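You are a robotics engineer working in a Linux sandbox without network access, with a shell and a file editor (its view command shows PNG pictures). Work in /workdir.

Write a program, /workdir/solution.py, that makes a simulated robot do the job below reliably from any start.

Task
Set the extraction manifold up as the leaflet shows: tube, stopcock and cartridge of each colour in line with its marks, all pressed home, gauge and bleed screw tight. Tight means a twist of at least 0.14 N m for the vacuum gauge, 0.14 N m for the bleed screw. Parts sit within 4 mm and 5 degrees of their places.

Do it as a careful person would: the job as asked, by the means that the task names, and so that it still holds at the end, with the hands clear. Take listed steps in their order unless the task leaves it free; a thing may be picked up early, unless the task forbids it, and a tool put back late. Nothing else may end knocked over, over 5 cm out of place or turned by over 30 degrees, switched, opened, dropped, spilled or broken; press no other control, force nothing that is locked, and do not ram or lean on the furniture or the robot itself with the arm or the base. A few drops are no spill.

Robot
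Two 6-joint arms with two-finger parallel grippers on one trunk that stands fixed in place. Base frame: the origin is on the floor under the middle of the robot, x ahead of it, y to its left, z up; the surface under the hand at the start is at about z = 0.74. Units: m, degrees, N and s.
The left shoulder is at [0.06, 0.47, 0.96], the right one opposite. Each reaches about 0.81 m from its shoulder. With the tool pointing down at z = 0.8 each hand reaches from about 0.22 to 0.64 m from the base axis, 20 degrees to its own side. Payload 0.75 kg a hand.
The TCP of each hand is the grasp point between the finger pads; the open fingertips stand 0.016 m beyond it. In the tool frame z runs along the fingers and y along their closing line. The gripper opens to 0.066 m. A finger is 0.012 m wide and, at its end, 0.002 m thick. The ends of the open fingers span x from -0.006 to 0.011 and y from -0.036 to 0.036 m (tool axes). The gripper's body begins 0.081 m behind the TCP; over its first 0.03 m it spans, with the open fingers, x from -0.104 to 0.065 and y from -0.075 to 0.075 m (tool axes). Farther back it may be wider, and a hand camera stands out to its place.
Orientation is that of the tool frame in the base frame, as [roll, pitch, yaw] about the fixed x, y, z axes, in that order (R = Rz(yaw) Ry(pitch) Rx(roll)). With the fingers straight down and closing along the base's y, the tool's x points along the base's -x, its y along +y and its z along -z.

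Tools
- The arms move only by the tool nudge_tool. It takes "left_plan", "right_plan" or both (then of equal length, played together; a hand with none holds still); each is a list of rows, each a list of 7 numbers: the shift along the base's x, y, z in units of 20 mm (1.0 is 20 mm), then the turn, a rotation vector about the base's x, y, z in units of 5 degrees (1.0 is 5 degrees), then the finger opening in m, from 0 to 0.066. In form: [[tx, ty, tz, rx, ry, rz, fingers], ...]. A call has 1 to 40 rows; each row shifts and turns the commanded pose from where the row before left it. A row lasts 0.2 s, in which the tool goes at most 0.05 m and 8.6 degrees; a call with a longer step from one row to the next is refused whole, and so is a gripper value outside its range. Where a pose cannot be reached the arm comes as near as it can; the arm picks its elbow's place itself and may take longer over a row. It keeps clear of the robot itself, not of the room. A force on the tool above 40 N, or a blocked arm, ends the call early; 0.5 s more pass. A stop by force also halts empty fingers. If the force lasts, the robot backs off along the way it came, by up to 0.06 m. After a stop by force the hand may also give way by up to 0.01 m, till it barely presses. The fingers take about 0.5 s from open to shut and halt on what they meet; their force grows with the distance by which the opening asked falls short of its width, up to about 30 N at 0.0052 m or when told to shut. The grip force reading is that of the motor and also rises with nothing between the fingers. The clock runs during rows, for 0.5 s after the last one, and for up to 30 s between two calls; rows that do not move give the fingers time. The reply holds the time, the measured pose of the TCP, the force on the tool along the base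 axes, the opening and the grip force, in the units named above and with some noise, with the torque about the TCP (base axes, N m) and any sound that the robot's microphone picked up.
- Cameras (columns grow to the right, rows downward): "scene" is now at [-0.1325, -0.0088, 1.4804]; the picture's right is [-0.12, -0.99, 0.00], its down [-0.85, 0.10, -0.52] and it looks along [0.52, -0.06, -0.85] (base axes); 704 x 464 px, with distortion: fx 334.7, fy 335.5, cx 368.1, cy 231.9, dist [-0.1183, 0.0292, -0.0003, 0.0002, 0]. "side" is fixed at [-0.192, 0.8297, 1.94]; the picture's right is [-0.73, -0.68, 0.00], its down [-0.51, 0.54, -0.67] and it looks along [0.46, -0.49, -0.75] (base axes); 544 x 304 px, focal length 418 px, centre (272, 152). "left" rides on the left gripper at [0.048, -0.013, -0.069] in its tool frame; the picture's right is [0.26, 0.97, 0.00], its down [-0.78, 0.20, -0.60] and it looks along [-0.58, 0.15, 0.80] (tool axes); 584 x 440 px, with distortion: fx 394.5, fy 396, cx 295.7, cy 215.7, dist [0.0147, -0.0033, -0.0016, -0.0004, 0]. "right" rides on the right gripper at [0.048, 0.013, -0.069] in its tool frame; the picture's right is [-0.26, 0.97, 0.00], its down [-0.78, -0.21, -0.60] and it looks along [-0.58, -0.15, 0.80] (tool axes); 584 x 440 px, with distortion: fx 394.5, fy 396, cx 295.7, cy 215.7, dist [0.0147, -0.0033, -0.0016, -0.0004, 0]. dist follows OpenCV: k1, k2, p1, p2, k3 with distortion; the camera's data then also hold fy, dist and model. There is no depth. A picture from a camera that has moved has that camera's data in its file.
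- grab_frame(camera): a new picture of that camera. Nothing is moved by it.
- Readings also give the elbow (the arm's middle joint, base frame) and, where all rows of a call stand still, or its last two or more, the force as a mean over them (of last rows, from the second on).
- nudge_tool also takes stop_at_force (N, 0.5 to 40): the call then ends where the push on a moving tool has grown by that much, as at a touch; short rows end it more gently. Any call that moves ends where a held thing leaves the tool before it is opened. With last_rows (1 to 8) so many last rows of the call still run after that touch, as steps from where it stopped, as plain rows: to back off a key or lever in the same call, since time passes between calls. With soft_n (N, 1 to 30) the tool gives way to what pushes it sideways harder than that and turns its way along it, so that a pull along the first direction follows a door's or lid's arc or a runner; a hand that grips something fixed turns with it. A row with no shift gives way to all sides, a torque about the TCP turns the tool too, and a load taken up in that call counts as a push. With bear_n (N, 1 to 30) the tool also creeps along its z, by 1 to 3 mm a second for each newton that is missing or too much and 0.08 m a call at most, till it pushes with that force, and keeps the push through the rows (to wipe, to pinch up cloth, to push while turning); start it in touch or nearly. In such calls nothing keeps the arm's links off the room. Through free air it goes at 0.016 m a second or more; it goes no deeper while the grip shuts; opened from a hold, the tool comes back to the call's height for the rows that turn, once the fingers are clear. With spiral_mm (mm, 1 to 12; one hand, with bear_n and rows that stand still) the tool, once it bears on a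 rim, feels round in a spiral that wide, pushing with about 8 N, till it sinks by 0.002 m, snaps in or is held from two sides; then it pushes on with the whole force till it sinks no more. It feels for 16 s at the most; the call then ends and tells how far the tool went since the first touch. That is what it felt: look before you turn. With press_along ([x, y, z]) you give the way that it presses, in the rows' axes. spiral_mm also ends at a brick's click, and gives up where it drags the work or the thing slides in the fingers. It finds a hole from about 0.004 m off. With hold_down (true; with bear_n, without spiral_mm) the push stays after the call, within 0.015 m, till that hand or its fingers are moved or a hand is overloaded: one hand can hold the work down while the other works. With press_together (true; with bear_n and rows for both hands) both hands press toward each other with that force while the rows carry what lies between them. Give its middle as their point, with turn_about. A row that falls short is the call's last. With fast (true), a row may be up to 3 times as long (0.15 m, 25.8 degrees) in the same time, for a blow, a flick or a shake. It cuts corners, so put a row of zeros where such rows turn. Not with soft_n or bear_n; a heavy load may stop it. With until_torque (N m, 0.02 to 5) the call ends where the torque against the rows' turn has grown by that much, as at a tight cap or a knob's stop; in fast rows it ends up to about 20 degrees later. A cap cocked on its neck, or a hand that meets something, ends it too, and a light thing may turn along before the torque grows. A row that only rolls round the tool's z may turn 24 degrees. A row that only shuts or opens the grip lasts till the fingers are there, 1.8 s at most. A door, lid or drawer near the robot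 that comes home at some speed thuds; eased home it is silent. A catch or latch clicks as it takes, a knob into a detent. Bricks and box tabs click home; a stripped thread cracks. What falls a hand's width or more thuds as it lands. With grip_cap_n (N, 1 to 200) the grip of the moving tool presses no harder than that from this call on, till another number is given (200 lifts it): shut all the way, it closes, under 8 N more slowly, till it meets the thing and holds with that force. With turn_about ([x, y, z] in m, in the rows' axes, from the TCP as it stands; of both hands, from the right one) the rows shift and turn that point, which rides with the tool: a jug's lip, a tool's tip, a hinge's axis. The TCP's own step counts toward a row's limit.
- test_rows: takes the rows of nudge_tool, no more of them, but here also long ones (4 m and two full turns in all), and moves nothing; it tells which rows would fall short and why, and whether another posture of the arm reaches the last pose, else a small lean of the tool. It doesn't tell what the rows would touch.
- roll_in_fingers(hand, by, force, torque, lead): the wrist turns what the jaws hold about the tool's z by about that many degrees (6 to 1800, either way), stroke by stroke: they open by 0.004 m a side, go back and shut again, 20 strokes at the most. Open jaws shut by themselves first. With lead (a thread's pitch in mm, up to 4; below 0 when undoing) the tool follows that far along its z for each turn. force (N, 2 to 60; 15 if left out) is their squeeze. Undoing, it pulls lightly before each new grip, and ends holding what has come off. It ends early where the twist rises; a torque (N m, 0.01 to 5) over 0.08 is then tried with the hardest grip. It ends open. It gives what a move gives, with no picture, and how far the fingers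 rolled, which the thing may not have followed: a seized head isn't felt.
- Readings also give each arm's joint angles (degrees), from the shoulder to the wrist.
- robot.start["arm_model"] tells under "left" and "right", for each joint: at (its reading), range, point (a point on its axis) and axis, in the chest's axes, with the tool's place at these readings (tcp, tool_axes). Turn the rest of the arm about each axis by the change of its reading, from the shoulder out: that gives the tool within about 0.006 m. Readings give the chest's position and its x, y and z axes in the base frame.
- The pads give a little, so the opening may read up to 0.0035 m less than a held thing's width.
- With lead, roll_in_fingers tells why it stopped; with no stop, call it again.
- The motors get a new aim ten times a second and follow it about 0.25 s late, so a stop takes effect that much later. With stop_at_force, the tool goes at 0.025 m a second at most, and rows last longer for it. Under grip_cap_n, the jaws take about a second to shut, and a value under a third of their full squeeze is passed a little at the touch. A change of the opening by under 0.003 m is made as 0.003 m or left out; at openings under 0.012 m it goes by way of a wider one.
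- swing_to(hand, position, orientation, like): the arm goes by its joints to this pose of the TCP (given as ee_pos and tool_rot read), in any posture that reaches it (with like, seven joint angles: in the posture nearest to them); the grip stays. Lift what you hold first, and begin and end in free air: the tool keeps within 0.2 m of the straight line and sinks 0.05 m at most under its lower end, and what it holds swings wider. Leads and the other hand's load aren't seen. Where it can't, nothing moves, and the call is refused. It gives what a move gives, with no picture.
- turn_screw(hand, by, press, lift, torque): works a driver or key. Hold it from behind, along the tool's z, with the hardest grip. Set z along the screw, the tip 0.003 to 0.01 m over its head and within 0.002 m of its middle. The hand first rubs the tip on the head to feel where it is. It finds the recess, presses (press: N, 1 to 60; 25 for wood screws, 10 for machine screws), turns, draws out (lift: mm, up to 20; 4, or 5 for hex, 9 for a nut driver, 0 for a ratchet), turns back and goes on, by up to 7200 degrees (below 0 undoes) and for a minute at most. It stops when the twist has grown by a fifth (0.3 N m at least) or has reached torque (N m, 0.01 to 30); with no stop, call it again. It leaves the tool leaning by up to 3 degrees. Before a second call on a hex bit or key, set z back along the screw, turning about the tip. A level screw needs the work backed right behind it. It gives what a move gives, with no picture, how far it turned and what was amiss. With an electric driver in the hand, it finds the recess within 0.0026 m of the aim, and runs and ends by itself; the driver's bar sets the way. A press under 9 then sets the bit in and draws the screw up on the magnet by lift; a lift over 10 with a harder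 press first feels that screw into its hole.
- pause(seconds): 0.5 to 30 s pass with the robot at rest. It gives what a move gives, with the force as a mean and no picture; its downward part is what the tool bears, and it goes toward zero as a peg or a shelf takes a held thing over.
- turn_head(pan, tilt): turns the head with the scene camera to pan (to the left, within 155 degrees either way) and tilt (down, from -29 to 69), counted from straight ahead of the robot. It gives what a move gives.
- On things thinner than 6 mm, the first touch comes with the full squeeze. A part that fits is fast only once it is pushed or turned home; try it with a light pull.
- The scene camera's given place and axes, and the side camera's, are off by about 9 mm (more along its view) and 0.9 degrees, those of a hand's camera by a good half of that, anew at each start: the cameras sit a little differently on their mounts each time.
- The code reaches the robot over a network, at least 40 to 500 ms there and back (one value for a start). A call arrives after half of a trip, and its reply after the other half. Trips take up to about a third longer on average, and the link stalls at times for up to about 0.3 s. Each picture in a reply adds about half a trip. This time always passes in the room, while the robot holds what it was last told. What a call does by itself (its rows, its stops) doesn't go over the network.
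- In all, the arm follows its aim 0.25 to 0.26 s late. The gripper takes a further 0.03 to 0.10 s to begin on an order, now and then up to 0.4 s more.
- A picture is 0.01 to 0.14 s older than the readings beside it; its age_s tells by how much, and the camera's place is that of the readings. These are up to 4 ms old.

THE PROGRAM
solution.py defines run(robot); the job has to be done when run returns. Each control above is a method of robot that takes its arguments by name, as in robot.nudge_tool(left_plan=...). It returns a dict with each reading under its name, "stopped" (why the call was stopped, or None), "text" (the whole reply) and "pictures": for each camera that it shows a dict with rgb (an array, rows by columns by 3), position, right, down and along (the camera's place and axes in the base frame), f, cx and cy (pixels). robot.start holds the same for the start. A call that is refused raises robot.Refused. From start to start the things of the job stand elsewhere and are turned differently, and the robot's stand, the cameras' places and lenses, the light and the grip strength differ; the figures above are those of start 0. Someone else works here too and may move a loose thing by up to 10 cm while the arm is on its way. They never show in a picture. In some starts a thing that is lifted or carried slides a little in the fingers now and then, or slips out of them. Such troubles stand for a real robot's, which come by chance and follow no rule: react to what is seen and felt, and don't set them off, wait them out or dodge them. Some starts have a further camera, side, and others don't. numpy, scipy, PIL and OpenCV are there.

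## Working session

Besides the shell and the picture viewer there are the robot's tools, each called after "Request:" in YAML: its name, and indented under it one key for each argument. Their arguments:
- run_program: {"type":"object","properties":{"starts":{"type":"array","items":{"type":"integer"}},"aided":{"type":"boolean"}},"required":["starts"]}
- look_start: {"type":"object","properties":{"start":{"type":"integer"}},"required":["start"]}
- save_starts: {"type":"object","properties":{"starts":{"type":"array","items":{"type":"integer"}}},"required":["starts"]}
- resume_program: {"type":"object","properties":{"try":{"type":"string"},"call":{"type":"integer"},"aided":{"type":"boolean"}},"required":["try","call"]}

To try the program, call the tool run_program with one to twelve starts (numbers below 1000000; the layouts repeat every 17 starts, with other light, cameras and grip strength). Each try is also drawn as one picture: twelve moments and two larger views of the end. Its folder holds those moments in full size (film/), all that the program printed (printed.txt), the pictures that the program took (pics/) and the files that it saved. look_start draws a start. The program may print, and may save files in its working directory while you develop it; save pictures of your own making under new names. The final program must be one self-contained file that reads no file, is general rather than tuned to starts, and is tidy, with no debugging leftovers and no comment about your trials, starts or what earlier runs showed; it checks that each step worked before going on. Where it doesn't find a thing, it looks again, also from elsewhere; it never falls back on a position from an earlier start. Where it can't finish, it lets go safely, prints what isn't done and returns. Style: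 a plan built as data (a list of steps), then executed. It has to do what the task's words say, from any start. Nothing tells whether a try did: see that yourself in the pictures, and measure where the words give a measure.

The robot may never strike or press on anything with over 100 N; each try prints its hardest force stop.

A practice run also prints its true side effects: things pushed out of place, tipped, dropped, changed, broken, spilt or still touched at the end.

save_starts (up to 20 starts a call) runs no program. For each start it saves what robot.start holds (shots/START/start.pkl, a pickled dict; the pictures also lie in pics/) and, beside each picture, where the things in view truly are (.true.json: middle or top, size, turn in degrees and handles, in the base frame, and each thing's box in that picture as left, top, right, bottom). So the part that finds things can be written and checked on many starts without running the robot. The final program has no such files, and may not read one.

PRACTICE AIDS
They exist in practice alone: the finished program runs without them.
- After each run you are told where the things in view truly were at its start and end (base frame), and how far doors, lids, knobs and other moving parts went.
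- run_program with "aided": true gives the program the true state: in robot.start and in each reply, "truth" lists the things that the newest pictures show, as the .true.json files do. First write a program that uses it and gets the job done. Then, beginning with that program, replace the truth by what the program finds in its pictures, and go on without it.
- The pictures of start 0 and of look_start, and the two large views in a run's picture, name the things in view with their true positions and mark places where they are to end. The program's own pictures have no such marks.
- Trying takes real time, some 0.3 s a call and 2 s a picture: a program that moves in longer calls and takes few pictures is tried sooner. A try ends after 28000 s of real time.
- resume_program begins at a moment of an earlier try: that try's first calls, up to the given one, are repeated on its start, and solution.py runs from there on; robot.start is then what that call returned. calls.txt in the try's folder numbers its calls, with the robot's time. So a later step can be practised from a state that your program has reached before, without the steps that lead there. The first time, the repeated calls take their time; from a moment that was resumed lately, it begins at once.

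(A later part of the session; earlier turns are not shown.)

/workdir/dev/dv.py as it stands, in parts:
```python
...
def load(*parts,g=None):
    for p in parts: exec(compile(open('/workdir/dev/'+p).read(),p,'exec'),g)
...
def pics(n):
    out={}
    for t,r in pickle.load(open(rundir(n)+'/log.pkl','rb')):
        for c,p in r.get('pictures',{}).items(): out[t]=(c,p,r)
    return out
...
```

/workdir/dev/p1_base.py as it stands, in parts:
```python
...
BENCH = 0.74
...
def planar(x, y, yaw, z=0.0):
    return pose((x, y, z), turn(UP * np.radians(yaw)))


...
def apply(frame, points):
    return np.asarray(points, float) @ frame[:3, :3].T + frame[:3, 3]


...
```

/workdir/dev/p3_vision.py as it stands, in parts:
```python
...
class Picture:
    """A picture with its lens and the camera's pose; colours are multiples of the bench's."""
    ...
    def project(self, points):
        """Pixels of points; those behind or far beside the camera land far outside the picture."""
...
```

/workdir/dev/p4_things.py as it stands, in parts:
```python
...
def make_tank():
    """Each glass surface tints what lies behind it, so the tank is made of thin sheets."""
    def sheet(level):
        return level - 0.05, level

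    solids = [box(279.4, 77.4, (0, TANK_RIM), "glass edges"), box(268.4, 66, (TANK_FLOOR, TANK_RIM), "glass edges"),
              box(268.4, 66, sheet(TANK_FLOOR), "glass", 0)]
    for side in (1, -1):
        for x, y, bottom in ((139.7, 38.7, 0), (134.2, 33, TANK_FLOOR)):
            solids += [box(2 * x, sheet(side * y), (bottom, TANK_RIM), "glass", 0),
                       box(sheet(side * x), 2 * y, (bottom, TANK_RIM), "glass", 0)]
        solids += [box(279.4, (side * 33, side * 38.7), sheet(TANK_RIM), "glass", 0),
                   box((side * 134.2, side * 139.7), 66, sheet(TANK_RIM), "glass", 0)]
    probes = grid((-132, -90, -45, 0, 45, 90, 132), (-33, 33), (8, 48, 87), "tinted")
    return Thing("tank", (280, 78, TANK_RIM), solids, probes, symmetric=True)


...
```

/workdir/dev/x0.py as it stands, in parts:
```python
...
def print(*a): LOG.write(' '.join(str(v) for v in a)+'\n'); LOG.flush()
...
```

View /tmp/a.png

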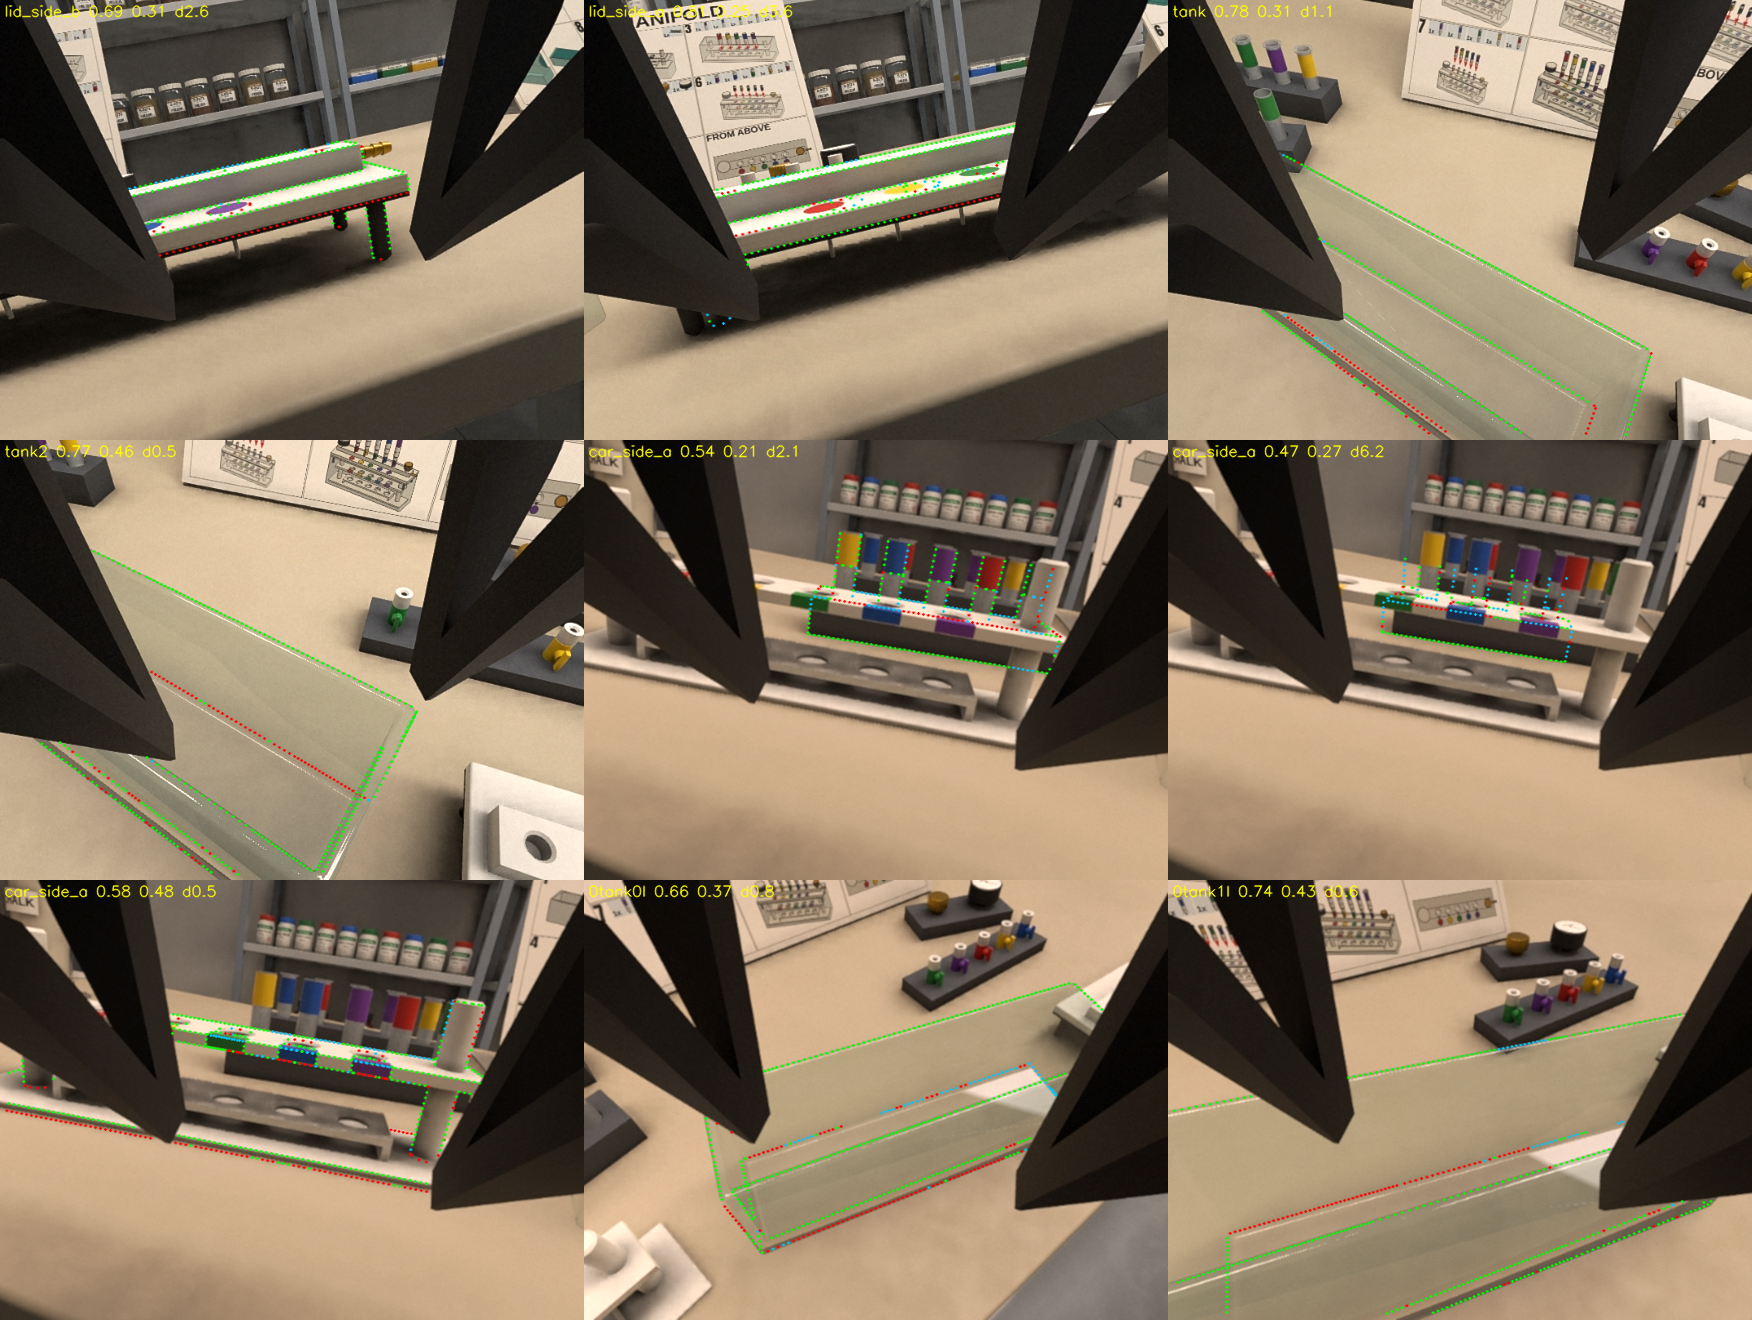

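```bash
cd /workdir/dev
sed -i 's/box(279.4, 77.4, (0, TANK_RIM), "glass edges"), box(268.4, 66, (TANK_FLOOR, TANK_RIM), "glass edges")/box(279.4, 77.4, (-2, TANK_RIM), "glass edges"), box(268.4, 66, (7, TANK_RIM), "glass edges")/; s/box(268.4, 66, sheet(TANK_FLOOR), "glass", 0)/box(268.4, 66, sheet(7), "glass", 0)/; s/((139.7, 38.7, 0), (134.2, 33, TANK_FLOOR))/((139.7, 38.7, -2), (134.2, 33, 7))/' p4_things.py
cat > t15.py <<'E'
from dv import *
load('p1_base.py','p2_solids.py','p3_vision.py','p4_things.py',g=globals())
from scipy.optimize import least_squares
# corners picked from the 1.3x crop sheet (start: TL,TR,BR,BL)
C={0:[(288,78),(456,79),(449,198),(289,197)],1:[(883-598,32),(1083-598,26),(1080-598,166),(892-598,177)],4:[(805-598,368-299),(1024-598,368-299),(1019-598,521-299),(811-598,521-299)],7:[(874-598,668-598),(1038-598,676-598),(1026-598,795-598),(870-598,782-598)]}
for s,c in C.items():
    pic=Picture(pics('009_start%d'%s)['scene'][1]); px=np.array(c)/1.3+(130,60)
    def f(v):
        x,y,yaw,w,h,b=v; P=np.array([(-w/2,b,h),(w/2,b,h),(w/2,0,0),(-w/2,0,0)])
        return (pic.project(apply(planar(x,y,yaw,BENCH),P))-px).ravel()
    r=least_squares(f,[.7,0,-90,.35,.25,.07]); print(s,r.x,r.cost)
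E
python t15.py; python - <<'E'
import pickle
for s in range(17):
    st=pickle.load(open(f'/workdir/shots/{s}/start.pkl','rb')); p=st['pictures']['scene']; print(s,p['position'],p['f'],st['head pan, tilt'],st['left_ee_pos'],st['right_ee_pos'],list(st['pictures']))
E
```

```text
0 [  0.735  -0.16  -90.029   0.424   0.257   0.16 ] 0.1782045495644237
1 [  0.802  -0.18  -84.559   0.424   0.262   0.15 ] 0.1951753142964466
4 [  0.644  -0.016 -89.776   0.42    0.252   0.162] 0.1568927086230018
7 [  0.77   -0.109 -96.171   0.424   0.259   0.162] 0.883232350787509
0 [-0.1325 -0.0088  1.4804] 334.7 [-6.7, 58.5] [0.3653, 0.6635, 0.9734] [0.3577, -0.2162, 1.0293] ['scene', 'right', 'left', 'side']
1 [-0.115  -0.0176  1.5059] 417.0 [-10.8, 41.3] [0.3837, 0.633, 1.0015] [0.3266, -0.2619, 1.1186] ['scene', 'right', 'left', 'side']
2 [-0.14    0.0021  1.4732] 341.0 [1.7, 64.3] [0.3539, 0.0046, 0.9858] [0.3373, -0.2474, 1.0761] ['scene', 'right', 'left', 'side']
3 [-1.2510e-01  2.0000e-04  1.4881e+00] 321.9 [0.1, 52.9] [0.2617, 0.1255, 1.0764] [0.3309, -0.1257, 0.9882] ['scene', 'right', 'left', 'side']
4 [-0.1273 -0.0064  1.4858] 411.5 [-4.6, 54.5] [0.2889, -0.0186, 0.9849] [0.3251, -0.3137, 1.0821] ['scene', 'right', 'left', 'side']
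5 [-1.1840e-01  2.0000e-04  1.4972e+00] 358.0 [0.1, 46.8] [0.3588, 0.6792, 1.0572] [0.3038, -0.1822, 1.0853] ['scene', 'right', 'left', 'side']
6 [-0.1229  0.0215  1.4945] 336.3 [14.3, 48.6] [0.2829, 0.0659, 1.0549] [0.4576, -0.3659, 1.0334] ['scene', 'right', 'left', 'side']
7 [-0.1122 -0.0083  1.5089] 332.0 [-5.1, 39.5] [0.2847, 0.0544, 1.0636] [0.344, -0.2373, 1.0979] ['scene', 'right', 'left', 'side']
8 [-0.1236 -0.0039  1.4901] 319.4 [-2.7, 51.5] [0.346, 0.076, 1.0366] [0.2963, -0.1943, 1.0917] ['scene', 'right', 'left', 'side']
9 [-0.1359 -0.0123  1.4776] 404.5 [-9.8, 60.7] [0.3517, 0.0401, 1.0071] [0.3844, -0.3124, 1.0596] ['scene', 'right', 'left', 'side']
10 [-0.1253 -0.0071  1.4881] 375.3 [-5.0, 52.9] [0.3537, 0.0172, 1.011] [0.3895, -0.3792, 1.0149] ['scene', 'right', 'left', 'side']
11 [-0.1295  0.0064  1.4833] 409.3 [4.7, 56.3] [0.3475, 0.0684, 1.0301] [0.4332, -0.3361, 1.0458] ['scene', 'right', 'left', 'side']
12 [-0.1369  0.02    1.4783] 408.0 [15.9, 60.1] [0.3206, 0.1511, 1.0361] [0.3104, -0.1714, 1.0908] ['scene', 'right', 'left', 'side']
13 [-0.125  -0.0099  1.489 ] 322.0 [-6.9, 52.3] [0.2861, 0.0464, 1.0491] [0.4061, -0.3069, 1.0306] ['scene', 'right', 'left', 'side']
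14 [-0.1315  0.0039  1.4809] 316.3 [2.9, 58.1] [0.3499, 0.0534, 0.9867] [0.4024, -0.3353, 1.0165] ['scene', 'right', 'left', 'side']
15 [-0.1338  0.0124  1.4797] 385.0 [9.6, 59.1] [0.3503, 0.0515, 0.9866] [0.4007, -0.3463, 1.0998] ['scene', 'right', 'left', 'side']
16 [-0.1259 -0.0109  1.488 ] 335.1 [-7.6, 53.0] [0.3425, 0.0911, 0.9875] [0.3745, -0.1858, 1.0097] ['scene', 'right', 'left', 'side']
```

```bash
cd /workdir/dev; ls -la; wc -l p*.py; cat mk.sh
```

```text
total 168
drwxr-xr-x 2 agent agent  4096 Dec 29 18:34 .
drwxr-xr-x 8 agent agent  4096 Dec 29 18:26 ..
-rw-r--r-- 1 agent agent   301 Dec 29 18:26 dbg.py
-rw-r--r-- 1 agent agent  1465 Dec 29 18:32 dv.py
-rw-r--r-- 1 agent agent   915 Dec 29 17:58 e1.py
-rw-r--r-- 1 agent agent  1077 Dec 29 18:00 e2.py
-rw-r--r-- 1 agent agent  1401 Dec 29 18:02 e3.py
-rw-r--r-- 1 agent agent   902 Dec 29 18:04 e4.py
-rw-r--r-- 1 agent agent   911 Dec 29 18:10 e5.py
-rw-r--r-- 1 agent agent  1150 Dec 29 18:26 e6.py
-rw-r--r-- 1 agent agent  2300 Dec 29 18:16 geo.py
-rwxr-xr-x 1 agent agent   245 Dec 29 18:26 mk.sh
-rw-r--r-- 1 agent agent   786 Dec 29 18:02 mont.py
-rw-r--r-- 1 agent agent  2228 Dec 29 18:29 p1_base.py
-rw-r--r-- 1 agent agent  7916 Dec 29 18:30 p2_solids.py
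-rw-r--r-- 1 agent agent 16508 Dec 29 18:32 p3_vision.py
-rw-r--r-- 1 agent agent  6390 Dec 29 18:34 p4_things.py
-rw-r--r-- 1 agent agent  7877 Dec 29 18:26 p5_arm.py
-rw-r--r-- 1 agent agent   707 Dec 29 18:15 t1.py
-rw-r--r-- 1 agent agent  1287 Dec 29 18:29 t10.py
-rw-r--r-- 1 agent agent  1877 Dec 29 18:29 t11.py
-rw-r--r-- 1 agent agent   530 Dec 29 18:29 t12.py
-rw-r--r-- 1 agent agent  1387 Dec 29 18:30 t13.py
-rw-r--r-- 1 agent agent  1563 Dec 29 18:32 t14.py
-rw-r--r-- 1 agent agent   795 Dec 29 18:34 t15.py
-rw-r--r-- 1 agent agent  1127 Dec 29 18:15 t2.py
-rw-r--r-- 1 agent agent  2474 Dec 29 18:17 t3.py
-rw-r--r-- 1 agent agent  1527 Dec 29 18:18 t4.py
-rw-r--r-- 1 agent agent  2850 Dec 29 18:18 t5.py
-rw-r--r-- 1 agent agent  1588 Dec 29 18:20 t6.py
-rw-r--r-- 1 agent agent  2279 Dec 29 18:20 t7.py
-rw-r--r-- 1 agent agent  1759 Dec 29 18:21 t8.py
-rw-r--r-- 1 agent agent   195 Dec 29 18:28 t9.py
-rw-r--r-- 1 agent agent  3937 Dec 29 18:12 x0.py
   83 p1_base.py
  154 p2_solids.py
  289 p3_vision.py
  124 p4_things.py
  150 p5_arm.py
  800 total
#!/bin/bash
# mk.sh parts... -> solution.py
cd /workdir/dev; python - "$@" <<'P'
import sys
open('/workdir/solution.py','w').write('\n\n\n'.join(open(p).read().strip('\n') for p in sys.argv[1:])+'\n')
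P
python -m py_compile /workdir/solution.py
```

```bash
cd /workdir/dev; cat p1_base.py p2_solids.py
```

```text
"""Sets up a vacuum extraction manifold with a two-armed robot.

The arms are soft and their readings are only roughly true, so every grasp and every insertion
is steered by the hand's own camera: solid models of the parts are fitted to the edges in its
pictures. The scene camera supplies a map of the bench, which is used to plan the grasps and to
slide the tank to where the working arm reaches it.
"""
from collections import namedtuple

import cv2
import numpy as np
from scipy.spatial import ConvexHull
from scipy.spatial.transform import Rotation

MM = 0.001
BENCH = 0.74
UP = np.array([0.0, 0.0, 1.0])
COLOURS = ("red", "yellow", "green", "blue", "purple")


class Trouble(Exception):
    """A step could not be done."""


# ----------------------------------------------------------------------------------------------
# Poses: 4 x 4 matrices, metres and degrees
# ----------------------------------------------------------------------------------------------

def turn(vector):
    return cv2.Rodrigues(np.asarray(vector, float))[0]


def turn_vector(matrix):
    return Rotation.from_matrix(matrix).as_rotvec()


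def pose(place=(0, 0, 0), rotation=None):
    result = np.eye(4)
    result[:3, 3] = place
    if rotation is not None:
        result[:3, :3] = rotation
    return result


def planar(x, y, yaw, z=0.0):
    return pose((x, y, z), turn(UP * np.radians(yaw)))


def lift(height):
    return pose(UP * height)


def inverse(frame):
    rotation = frame[:3, :3].T
    return pose(-rotation @ frame[:3, 3], rotation)


def apply(frame, points):
    return np.asarray(points, float) @ frame[:3, :3].T + frame[:3, 3]


def yaw_of(frame):
    return np.degrees(np.arctan2(frame[1, 0], frame[0, 0]))


def lean_of(frame):
    return np.degrees(np.arccos(np.clip(frame[2, 2], -1, 1)))


def wrap(angle):
    return (angle + 180) % 360 - 180


def unit(vectors):
    return vectors / (np.linalg.norm(vectors, axis=-1, keepdims=True) + 1e-12)


def tool_pose(place, heading, tilt=0.0):
    """The tool pointing down, then leant by tilt so that it points toward the heading."""
    leant = turn((0, -np.radians(tilt), 0)) @ np.diag([-1.0, 1.0, -1.0])
    return pose(place, turn(UP * np.radians(heading)) @ leant)


# ----------------------------------------------------------------------------------------------
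# Solid models
# ----------------------------------------------------------------------------------------------

# How each material looks, as a multiple of the bench's red, green and blue, and how opaque it is.
LOOKS = {
    "white": (1.20, 1.27, 1.42, 1.0),
    "grey": (0.60, 0.63, 0.70, 1.0),
    "dark": (0.41, 0.45, 0.54, 1.0),
    "black": (0.22, 0.23, 0.27, 1.0),
    "finger": (0.16, 0.17, 0.19, 1.0),
    "brass": (0.80, 0.62, 0.17, 1.0),
    "clear": (0.62, 0.68, 0.78, 0.65),
    "glass": (0.62, 0.82, 0.85, 0.14),
    "glass edges": (1.0, 1.0, 1.0, 0.0),
    "red": (1.10, 0.38, 0.40, 1.0),
    "yellow": (1.30, 1.18, 0.40, 1.0),
    "green": (0.42, 0.88, 0.60, 1.0),
    "blue": (0.42, 0.65, 1.38, 1.0),
    "purple": (0.72, 0.52, 1.18, 1.0),
}
SIDE_LIGHT = np.array([0.56, 0.53, 0.48])
EDGE_SPACING = 1.25 * MM


class Hull:
    """A convex solid with flat faces. trust tells how far a fit may rely on its edges."""

    def __init__(self, corners, look, trust=1.0):
        self.corners, self.look, self.trust = np.array(corners, float) * MM, look, trust
        hull = ConvexHull(self.corners)
        self.planes = hull.equations[np.unique(hull.equations.round(5), axis=0, return_index=True)[1]]
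        self.lines = sorted(
            tuple(sorted(set(hull.simplices[face]) & set(hull.simplices[other])))
            for face, others in enumerate(hull.neighbors) for other in others
            if face < other and hull.equations[face, :3] @ hull.equations[other, :3] < 0.95)

    def edges(self):
        points, tangents = [], []
        for first, second in self.lines:
            start, span = self.corners[first], self.corners[second] - self.corners[first]
            count = int(np.linalg.norm(span) / EDGE_SPACING - 0.33)
            points.append(start + np.outer((np.arange(count) + 1) / (count + 1), span))
            tangents.append(np.tile(unit(span), (count, 1)))
        return np.vstack(points), np.vstack(tangents)


class Cylinder:
    """An upright cylinder; one of no height is a printed disc or the mouth of a hole."""

    def __init__(self, x, y, diameter, bottom, top, look, trust=1.0):
        self.flat = top == bottom
        top += 0.05 * self.flat
        self.shape = np.array([x, y, diameter / 2, bottom, top]) * MM
        self.look, self.trust = look, trust
        x, y, radius = x * MM, y * MM, diameter / 2 * MM
        self.corners = np.array([(x + radius * np.cos(a), y + radius * np.sin(a), z * MM)
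                                 for a in np.arange(8) * np.pi / 4 for z in (bottom, top)])

    def edges(self):
        x, y, radius, bottom, top = self.shape
        count = 24 if radius > 5.3 * MM else 12
        angles = np.arange(count) * 2 * np.pi / count
        outward = np.column_stack([np.cos(angles), np.sin(angles), 0 * angles])
        heights = (top,) if self.flat else (bottom, top)
        return (np.vstack([(x, y, z) + radius * outward for z in heights]),
                np.vstack([np.cross(UP, outward)] * len(heights)))

    def outline(self, eye):
        """Points on the two lines that bound the cylinder as seen from the eye."""
        x, y, radius, bottom, top = self.shape
        count = int((top - bottom) / (1.5 * MM) - 0.33)
        toward = np.arctan2(eye[1] - y, eye[0] - x)
        spread = np.arccos(min(1.0, radius / (np.hypot(eye[0] - x, eye[1] - y) + 1e-9)))
        return np.array([(x + radius * np.cos(a), y + radius * np.sin(a), z)
                         for a in (toward - spread, toward + spread)
                         for z in np.linspace(bottom, top, max(count, 0) + 2)[1:-1]]).reshape(-1, 3)


def box(xs, ys, zs, look, trust=1.0):
    """A box between the given limits in mm; a single number stands for a width about zero."""
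    xs, ys, zs = [(-v / 2, v / 2) if np.isscalar(v) else v for v in (xs, ys, zs)]
    return Hull([(x, y, z) for x in xs for y in ys for z in zs], look, trust)


class Model:
    """Solids that are fixed to one another."""

    def __init__(self, solids):
        self.solids = solids
        self.rounds = [s for s in solids if isinstance(s, Cylinder)]
        hulls = [s for s in solids if isinstance(s, Hull)]
        self.shapes = np.array([s.shape for s in self.rounds]).reshape(-1, 5)
        most = max([len(s.planes) for s in hulls], default=1)
        self.planes = np.array([np.resize(s.planes, (most, 4)) for s in hulls]).reshape(-1, most, 4)
        self.looks = np.array([LOOKS[s.look] for s in self.rounds + hulls])
        self.corners = np.vstack([s.corners for s in solids])
        self.fixed_edges = [(*s.edges(), s) for s in solids if s.trust]

    def edges(self, eye):
        """Points, tangents, trust and glassiness of all edges that may show from the eye."""
        found = list(self.fixed_edges)
        for solid in self.rounds:
            if solid.trust:
                points = solid.outline(eye)
                found.append((points, np.tile(UP, (len(points), 1)), solid))
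        counts = [len(f[0]) for f in found]
        return (np.vstack([f[0] for f in found]), np.vstack([f[1] for f in found]),
                np.repeat([f[2].trust for f in found], counts),
                np.repeat([f[2].look.startswith("glass") for f in found], counts))

    def hits(self, eye, rays):
        """Distance to each solid along each ray (infinite for a miss), and whether it is hit from above."""
        with np.errstate(divide="ignore", invalid="ignore"):
            offset = eye[:2] - self.shapes[:, :2]
            flat = (rays[:, :2] ** 2).sum(1)[:, None] + 1e-12
            half = rays[:, :2] @ offset.T
            root = np.sqrt(half ** 2 - flat * ((offset ** 2).sum(1) - self.shapes[:, 2] ** 2))
            low, high = [(self.shapes[:, k] - eye[2]) / rays[:, 2:] for k in (3, 4)]
            side, cap = (-half - root) / flat, np.minimum(low, high)
            enter, leave = np.maximum(side, cap), np.minimum((-half + root) / flat, np.maximum(low, high))
            round_hits = np.where((enter < leave) & (enter > 0), enter, np.inf)
            round_tops = (cap > side) & (rays[:, 2:] < 0)
            slope = (rays @ self.planes[..., :3].reshape(-1, 3).T).reshape(len(rays), *self.planes.shape[:2])
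            reach = -(self.planes[..., :3] @ eye + self.planes[..., 3]) / slope
            entries = np.where(slope < 0, reach, -np.inf)
            enter, leave = entries.max(2), np.where(slope > 0, reach, np.inf).min(2)
            hull_hits = np.where((enter < leave) & (enter > 0), enter, np.inf)
            hull_tops = self.planes[np.arange(len(self.planes)), entries.argmax(2), 2] > 0.8
        return np.hstack([round_hits, hull_hits]), np.hstack([round_tops, hull_tops])


def trace(scene, eye, rays, reach=None):
    """The colour that each ray meets in a scene of (model, pose) pairs, and how much light gets
    as far as reach."""
    distances, tops, looks = [], [], []
    for model, frame in scene:
        distance, top = model.hits(apply(inverse(frame), eye), rays @ frame[:3, :3])
        met = np.isfinite(distance).any(0)
        distances.append(distance[:, met])
        tops.append(top[:, met])
        looks.append(model.looks[met])
    distances, tops, looks = np.hstack(distances), np.hstack(tops), np.vstack(looks)
    order = np.argsort(distances, 1)[:, :9]
    distances, tops = np.take_along_axis(distances, order, 1), np.take_along_axis(tops, order, 1)
    opacity = looks[order, 3] * np.isfinite(distances)
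    colours = looks[order, :3] * np.where((tops | (opacity < 1))[..., None], 1.0, SIDE_LIGHT)
    through = np.cumprod(np.column_stack([np.ones(len(rays)), 1 - opacity]), 1)
    colour = (colours * (opacity * through[:, :-1])[..., None]).sum(1) + through[:, -1:]
    if reach is None:
        return colour
    return colour, np.prod(1 - opacity * (distances < reach[:, None] - 0.4 * MM), 1)
```

```bash
cd /workdir/dev; cat p3_vision.py
```

```text
# ----------------------------------------------------------------------------------------------
# Pictures, and fitting models to them
# ----------------------------------------------------------------------------------------------

def tones(colours):
    """Brightness, green against red and blue against green, as logarithms."""
    logs = np.log(np.maximum(colours, 0) + 0.08)
    return np.stack([np.log(np.maximum(colours.mean(-1), 0) + 0.08),
                     logs[..., 1] - logs[..., 0], logs[..., 2] - logs[..., 1]], -1)


def bench_colour(pixels):
    """The commonest warm, bright colour among the pixels."""
    pixels = pixels.reshape(-1, 3)
    level = pixels.mean(1)
    pixels = pixels[(level > 0.55 * np.percentile(level, 90)) & (pixels.max(1) < 252)] + 1
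    casts = np.log(pixels[:, 1:] / pixels[:, :2])
    counts, reds, blues = np.histogram2d(*casts.T, bins=100, range=[(-0.6, 0.4)] * 2)
    counts = cv2.GaussianBlur(counts, (0, 0), 1.2)
    peaks = np.argwhere((counts == cv2.dilate(counts, np.ones((5, 5)))) & (counts > 0.25 * counts.max()))
    red, blue = peaks[np.argmin(peaks.sum(1))]
    near = np.hypot(casts[:, 0] - reds[red] - 0.005, casts[:, 1] - blues[blue] - 0.005) < 0.03
    return np.median(pixels[near], 0)


class Picture:
    """A picture with its lens and the camera's pose; colours are multiples of the bench's."""

    def __init__(self, data, frame=None, bench=None):
        axes = np.column_stack([data["right"], data["down"], data["along"]])
        self.frame = pose(data["position"], Rotation.from_matrix(axes).as_matrix()) if frame is None else frame
        self.focal = np.array([data["f"], data.get("fy", data["f"])])
        self.centre = np.array([data["cx"], data["cy"]])
        self.distortion = np.array(data.get("dist", np.zeros(5)), float)
        rgb = np.asarray(data["rgb"], np.float32)
        self.size = np.array(rgb.shape[1::-1])
        small = cv2.blur(rgb, (3, 3))[::3, ::3].reshape(-1, 3)
        self.bench = bench_colour(small) if bench is None else bench
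        ratios = small / self.bench
        bare = (np.abs(tones(ratios)[:, 1:]).max(1) < 0.035) & (ratios.mean(1) > 0.5)
        level = np.median(ratios[bare]) if bare.mean() > 0.04 else np.percentile(ratios.mean(1), 90) / 1.1
        self.colours = (rgb / (self.bench * level)).astype(np.float32)

    @property
    def eye(self):
        return self.frame[:3, 3]

    def project(self, points):
        """Pixels of points; those behind or far beside the camera land far outside the picture."""
        seen = (points - self.eye) @ self.frame[:3, :3]
        depth = np.maximum(seen[..., 2], 1e-6)
        x, y = np.clip(seen[..., 0] / depth, -9, 9), np.clip(seen[..., 1] / depth, -9, 9)
        k1, k2, p1, p2, k3 = self.distortion
        square = np.minimum(x * x + y * y, 2.5)
        radial = 1 + square * (k1 + square * (k2 + square * k3))
        bent = np.stack([x * radial + 2 * p1 * x * y + p2 * (square + 2 * x * x),
                         y * radial + 2 * p2 * x * y + p1 * (square + 2 * y * y)], -1)
        return bent * self.focal + self.centre - 0.5

    def rays(self, pixels):
        lens = np.array([[self.focal[0], 0, self.centre[0]], [0, self.focal[1], self.centre[1]], [0, 0, 1]])
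        flat = cv2.undistortPoints(np.asarray(pixels, float).reshape(-1, 1, 2) + 0.5, lens, self.distortion)
        return unit(np.column_stack([flat[:, 0], np.ones(len(flat))])) @ self.frame[:3, :3].T

    def shows(self, pixels, margin=0):
        return ((pixels > margin) & (pixels < self.size - 1 - margin)).all(-1)

    def sample(self, pixels, image=None):
        pixels = pixels.astype(np.float32)
        return cv2.remap(self.colours if image is None else image, pixels[..., 0], pixels[..., 1],
                         cv2.INTER_LINEAR, borderMode=cv2.BORDER_REPLICATE)


class Matches:
    """The edges of a model that should show in a picture, and where they are found in it."""

    def __init__(self, picture, model, frame, others, search):
        self.picture = picture
        points, tangents, trust, glass = model.edges(apply(inverse(frame), picture.eye))
        placed = apply(frame, points)
        pixels = picture.project(placed)
        along = picture.project(placed + tangents @ frame[:3, :3].T * MM) - pixels
        scale = np.linalg.norm(along, axis=1)
        stride = np.ceil(4.0 / (scale * EDGE_SPACING / MM + 1e-6)).clip(1, 99).astype(int)
        index = np.flatnonzero(picture.shows(pixels, 5) & (np.arange(len(points)) % stride == 0))
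        self.count = 0
        if len(index):
            index, sides = self._showing(index, placed, pixels, unit(along), glass, [(model, frame)] + others)
            self.count = len(index)
        self.index, self.points, self.trust = index, points[index], trust[index]
        self.normals = unit(along[index]) @ np.array([[0.0, 1.0], [-1.0, 0.0]])
        self.pixels = pixels[index]
        self.shifts = self.steps = np.zeros((0, 2 * search + 1))
        if self.count:
            self.shifts, self.steps = self._search(sides, glass[index], search)

    def _showing(self, index, placed, pixels, along, glass, scene):
        """Keeps the edge points that are in sight and have a clear, lone step of colour."""
        picture = self.picture
        away = placed[index] - picture.eye
        reach = np.linalg.norm(away, axis=1)
        index = index[trace(scene, picture.eye, away / reach[:, None], reach)[1] > 0.4]
        if not len(index):
            return index, None
        normals = along[index] @ np.array([[0.0, 1.0], [-1.0, 0.0]])
        probes = pixels[index, None] + np.array([-2.2, -0.5, 0.5, 2.2])[:, None] * normals[:, None]
        sides = tones(trace(scene, picture.eye, picture.rays(probes))).reshape(-1, 4, 3)
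        weights = np.array([1.0, 4.0, 3.0])
        step = np.linalg.norm((sides[:, 2] - sides[:, 1]) * weights, axis=1)
        clutter = sum(np.linalg.norm((sides[:, a] - sides[:, b]) * weights, axis=1) for a, b in ((0, 1), (2, 3)))
        keep = (step > np.where(glass[index], 0.08, 0.12)) & (clutter < 0.4 * step)
        return index[keep], sides[keep, 1:3]

    def _search(self, sides, glass, search):
        """The steps of colour along each normal: where they lie, and how like the expected one they are."""
        offsets = np.arange(-search - 4, search + 5)
        along = self.normals @ np.array([[0.0, 1.0], [-1.0, 0.0]])
        line = self.pixels[:, None] + offsets[:, None] * self.normals[:, None]
        spread = np.where(glass, 2.0, 1.0)[:, None, None] * along[:, None]
        profile = np.mean([self.picture.sample(line + k * spread) for k in (-1.5, -0.5, 0.5, 1.5)], 0)
        profile = cv2.sepFilter2D(profile, -1, np.array([0.25, 0.5, 0.25]), np.ones(1))
        shades, expected = tones(profile), sides[:, 1] - sides[:, 0]
        tint = cv2.sepFilter2D(shades[..., 1], -1, np.array([-1.0, -1.0, 0, 1.0, 1.0]), np.ones(1))
        strength = np.where(glass[:, None], (tint * np.sign(expected[:, 1:2]))[:, 1:-1],
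                            np.linalg.norm(profile[:, 2:] - profile[:, :-2], axis=2))[:, 2:-2]
        before, peak, after = strength[:, :-2], strength[:, 1:-1], strength[:, 2:]
        left, right = shades[:, 2:-6], shades[:, 6:-2]
        size = np.linalg.norm(expected[:, 1:], axis=1, keepdims=True)
        grain = 0.02 * (np.exp(-sides[..., 0].min(1, keepdims=True)) - 0.8)
        slack = np.column_stack([0.22 + 0.4 * np.abs(expected[:, 0]),
                                 0.02 + 0.4 * size + grain, 0.03 + 0.4 * size + grain])
        cost = (((right - left - 0.85 * expected[:, None]) / slack[:, None]) ** 2).sum(2)
        for seen, side in ((left, sides[:, 0]), (right, sides[:, 1])):
            vivid = np.linalg.norm(side[:, 1:], axis=1, keepdims=True)
            slack = np.array([0.6, 0.05, 0.07]) + np.array([0, 0.45, 0.45]) * (vivid + 0.3 * size + 2 * grain)
            cost += np.minimum((((seen - side[:, None]) / slack[:, None]) ** 2).sum(2), 5)
        faint = np.where(glass, 0.03, 0.05)[:, None]
        quality = np.exp(-cost / 6) * np.maximum(peak, 0) ** 2 / (peak ** 2 + faint ** 2)
        quality *= (peak >= before) & (peak > after)
        within = (0.5 * (after - before) / np.maximum(2 * peak - before - after, 1e-6)).clip(-0.5, 0.5)
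        return offsets[4:-4] + within, quality

    def predict(self, frame):
        """How many pixels each edge shifts along its normal if the model stands at frame."""
        return ((self.picture.project(apply(frame, self.points)) - self.pixels) * self.normals).sum(1)


class Fit:
    """The pose of a model that best explains the edges in a picture with other things in it.

    The pose may leave the guess by about slack = (mm along x, y, z, degrees about x, y, z), in the
    model's axes and about the pivot. Edges are searched for within fewer and fewer pixels.
    """

    def __init__(self, picture, model, others, guess, slack, pivot=(0, 0, 0), searches=(24, 8, 4)):
        self.guess, self.pivot = guess, np.asarray(pivot, float)
        self.stiffness = np.diag(1 / np.r_[np.array(slack[:3]) * MM, np.radians(slack[3:])] ** 2)
        self.change = np.zeros(6)
        for search in searches:
            self.matches = Matches(picture, model, self.frame, others, search)
            if search > 6 and self.matches.steps.any():
                self._vote(search)
            for tolerance in np.geomspace(1.0 + search / 6, 0.7 + search / 16, 4):
                self._improve(tolerance)
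        self._judge()

    def _moved(self, change):
        rotation = turn(change[3:])
        return self.guess @ pose(self.pivot + change[:3] - rotation @ self.pivot, rotation)

    @property
    def frame(self):
        return self._moved(self.change)

    def _linearise(self):
        shifts = self.matches.predict(self.frame)
        moved = [self.matches.predict(self._moved(self.change + 1e-6 * axis)) for axis in np.eye(6)]
        return shifts, (np.column_stack(moved) - shifts[:, None]) / 1e-6

    def _nearest(self, shifts, tolerance):
        """For each edge, how far the likeliest step lies from it, and how good that step is."""
        errors = shifts[:, None] - self.matches.shifts
        best = np.argmax(self.matches.steps / (1 + (errors / (2 * tolerance)) ** 2), 1)[:, None]
        return np.take_along_axis(errors, best, 1)[:, 0], np.take_along_axis(self.matches.steps, best, 1)[:, 0]

    def _vote(self, search):
        """Draws poses from handfuls of steps and takes the one that the most telling edges agree with."""
        slopes, steps, trust = self._linearise()[1], self.matches.steps, self.matches.trust
        spread = np.linalg.inv(slopes.T @ (slopes * trust[:, None]) / 4 + self.stiffness)
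        say = np.sqrt(((slopes @ spread) * slopes).sum(1)) * trust
        chances = (steps ** 2 * say[:, None]).ravel()
        drawn = np.random.default_rng(0).choice(chances.size, (1500, 8), p=chances / chances.sum())
        chosen, shifts = slopes[drawn // steps.shape[1]], self.matches.shifts.ravel()[drawn][..., None]
        across = chosen.transpose(0, 2, 1) / 2
        changes = np.linalg.solve(across @ chosen + self.stiffness,
                                  across @ shifts - (self.stiffness @ self.change)[:, None])[..., 0]
        changes[0] = 0
        width = 0.8 + search / 16
        near = cv2.GaussianBlur(steps, (0, 0), width, sigmaY=0.01, borderType=cv2.BORDER_CONSTANT) * 2.5 * width
        near = np.pad(np.minimum(near, steps.max(1, keepdims=True)), ((0, 0), (1, 1)))
        columns = np.rint(changes @ slopes.T).astype(int).clip(-search - 1, search + 1) + search + 1
        strain = (((self.change + changes) @ self.stiffness) * (self.change + changes)).sum(1)
        self.change = self.change + changes[np.argmax(near[np.arange(len(say)), columns] @ say / say.sum() - 0.004 * strain)]

    def _improve(self, tolerance):
        shifts, slopes = self._linearise()
        errors, quality = self._nearest(shifts, tolerance)
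        weights = quality * self.matches.trust / (1 + (errors / tolerance) ** 2) ** 2 / (2 * tolerance) ** 2
        self.information = slopes.T @ (slopes * weights[:, None]) + self.stiffness
        self.change = self.change - np.linalg.solve(
            self.information, slopes.T @ (weights * errors) + self.stiffness @ self.change)

    def _judge(self):
        """support is the share of the expected edges that are where the model puts them, weakest the
        same for the direction with the least of it, and doubt how far the pivot may be off."""
        shifts, slopes = self._linearise()
        errors, quality = self._nearest(shifts, 1.0)
        trust = self.matches.trust
        agreed = trust * (np.abs(errors) < 1.5) * (quality > 0.12)
        expected, found = [slopes.T @ (slopes * share[:, None]) / 20 + self.stiffness for share in (trust, agreed)]
        self.support = agreed.sum() / (trust.sum() + 5)
        self.weakest = min(np.linalg.eigvals(np.linalg.solve(expected, found)).real.min(), self.support)
        self.doubt = np.sqrt(np.trace(np.linalg.inv(self.information)[:3, :3]))


def ramp(values, start, end):
    return np.clip((values - start) / (end - start), 0, 1)


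def kinds_in(picture):
    """For each kind of surface, how much each pixel looks like it (0 to 1)."""
    shades = tones(cv2.GaussianBlur(picture.colours, (0, 0), 0.7))
    level, green, blue = np.exp(shades[..., 0]) - 0.08, shades[..., 1], shades[..., 2]
    neutral = tones(np.array(LOOKS["white"][:3]))[1:] / 2
    cast = shades[..., 1:] - neutral
    vivid = ramp(np.linalg.norm(cast, axis=2), 0.15, 0.45) * ramp(level, 0.16, 0.26)
    kinds = {}
    for name in COLOURS:
        kinds[name] = vivid * ramp(unit(cast) @ unit(tones(np.array(LOOKS[name][:3]))[1:] - neutral), 0.72, 0.9)
    kinds["vivid"] = np.max([kinds[name] for name in COLOURS], 0)
    kinds["dark"] = ramp(level, 0.7, 0.5) * (1 - vivid)
    kinds["white"] = ramp(blue, 0.04, 0.09) * ramp(level, 0.75, 0.95) * (1 - vivid)
    kinds["tinted"] = ramp(green, 0.012, 0.04) * ramp(level, 0.6, 0.75) * ramp(blue - green, 0.04, 0.01) * (1 - vivid)
    kinds["bench"] = ramp(green, 0.04, 0.02) * ramp(blue, 0.08, 0.04) * ramp(level, 0.55, 0.7) * (1 - vivid)
    return {name: image.astype(np.float32) for name, image in kinds.items()}


def search_bench(picture, kinds, probes, centre, reach, yaws, cell, wanted=3, base=BENCH):
    """The likeliest poses, with scores, of a thing that stands within reach = (x, y) of the centre.

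    Probes are (x, y, z in mm, kind of surface, weight) in the thing's own axes.
    """
    margin = int(np.ceil(max(np.hypot(p[0], p[1]) for p in probes) * MM / cell)) + 1
    counts = [int(r / cell) for r in reach]
    xs, ys = [c + np.arange(-n - margin, n + margin + 1) * cell for c, n in zip(centre, counts)]
    grid = np.stack(np.meshgrid(xs, ys, indexing="ij"), -1)
    layers = {}
    for height in {p[2] for p in probes}:
        pixels = picture.project(np.dstack([grid, np.full(grid.shape[:2], base + height * MM)]))
        for kind in {p[3] for p in probes if p[2] == height}:
            layers[height, kind] = picture.sample(pixels, kinds[kind]) * picture.shows(pixels)
    scores = np.zeros((len(yaws), 2 * counts[0] + 1, 2 * counts[1] + 1), np.float32)
    offsets = np.array([p[:3] for p in probes]) * MM
    for score, yaw in zip(scores, yaws):
        for (i, j, _), probe in zip(np.rint(apply(planar(0, 0, yaw), offsets) / cell).astype(int) + margin, probes):
            score += probe[4] * layers[probe[2], probe[3]][i:i + score.shape[0], j:j + score.shape[1]]
    scores /= sum(p[4] for p in probes if p[4] > 0)
    best = scores.max(0)
    found = []
    for _ in range(wanted):
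        i, j = np.unravel_index(best.argmax(), best.shape)
        found.append((best[i, j], planar(xs[i + margin], ys[j + margin], yaws[scores[:, i, j].argmax()], base)))
        cv2.circle(best, (int(j), int(i)), int(0.025 / cell), -9, -1)
    return found


def fingers(opening):
    """Both fingers in the tool's axes."""
    solids = []
    for side in (1, -1):
        inner = opening / MM / 2 - 0.1
        tip = [(x, side * (inner + y), 16) for x in (-1.5, 8.5) for y in (0, 1.7)]
        knee = [(x, side * (inner + y), -29) for x in (-17.6, 17.6) for y in (4.45, 21.3)]
        root = [(x, side * (inner + y), z) for x, z in ((-19, -29), (19, -27), (30, -37), (30, -60), (-28, -60))
                for y in (4, 26)]
        solids += [Hull(tip + knee, "finger"), Hull(root, "finger", 0)]
    return Model(solids)
```

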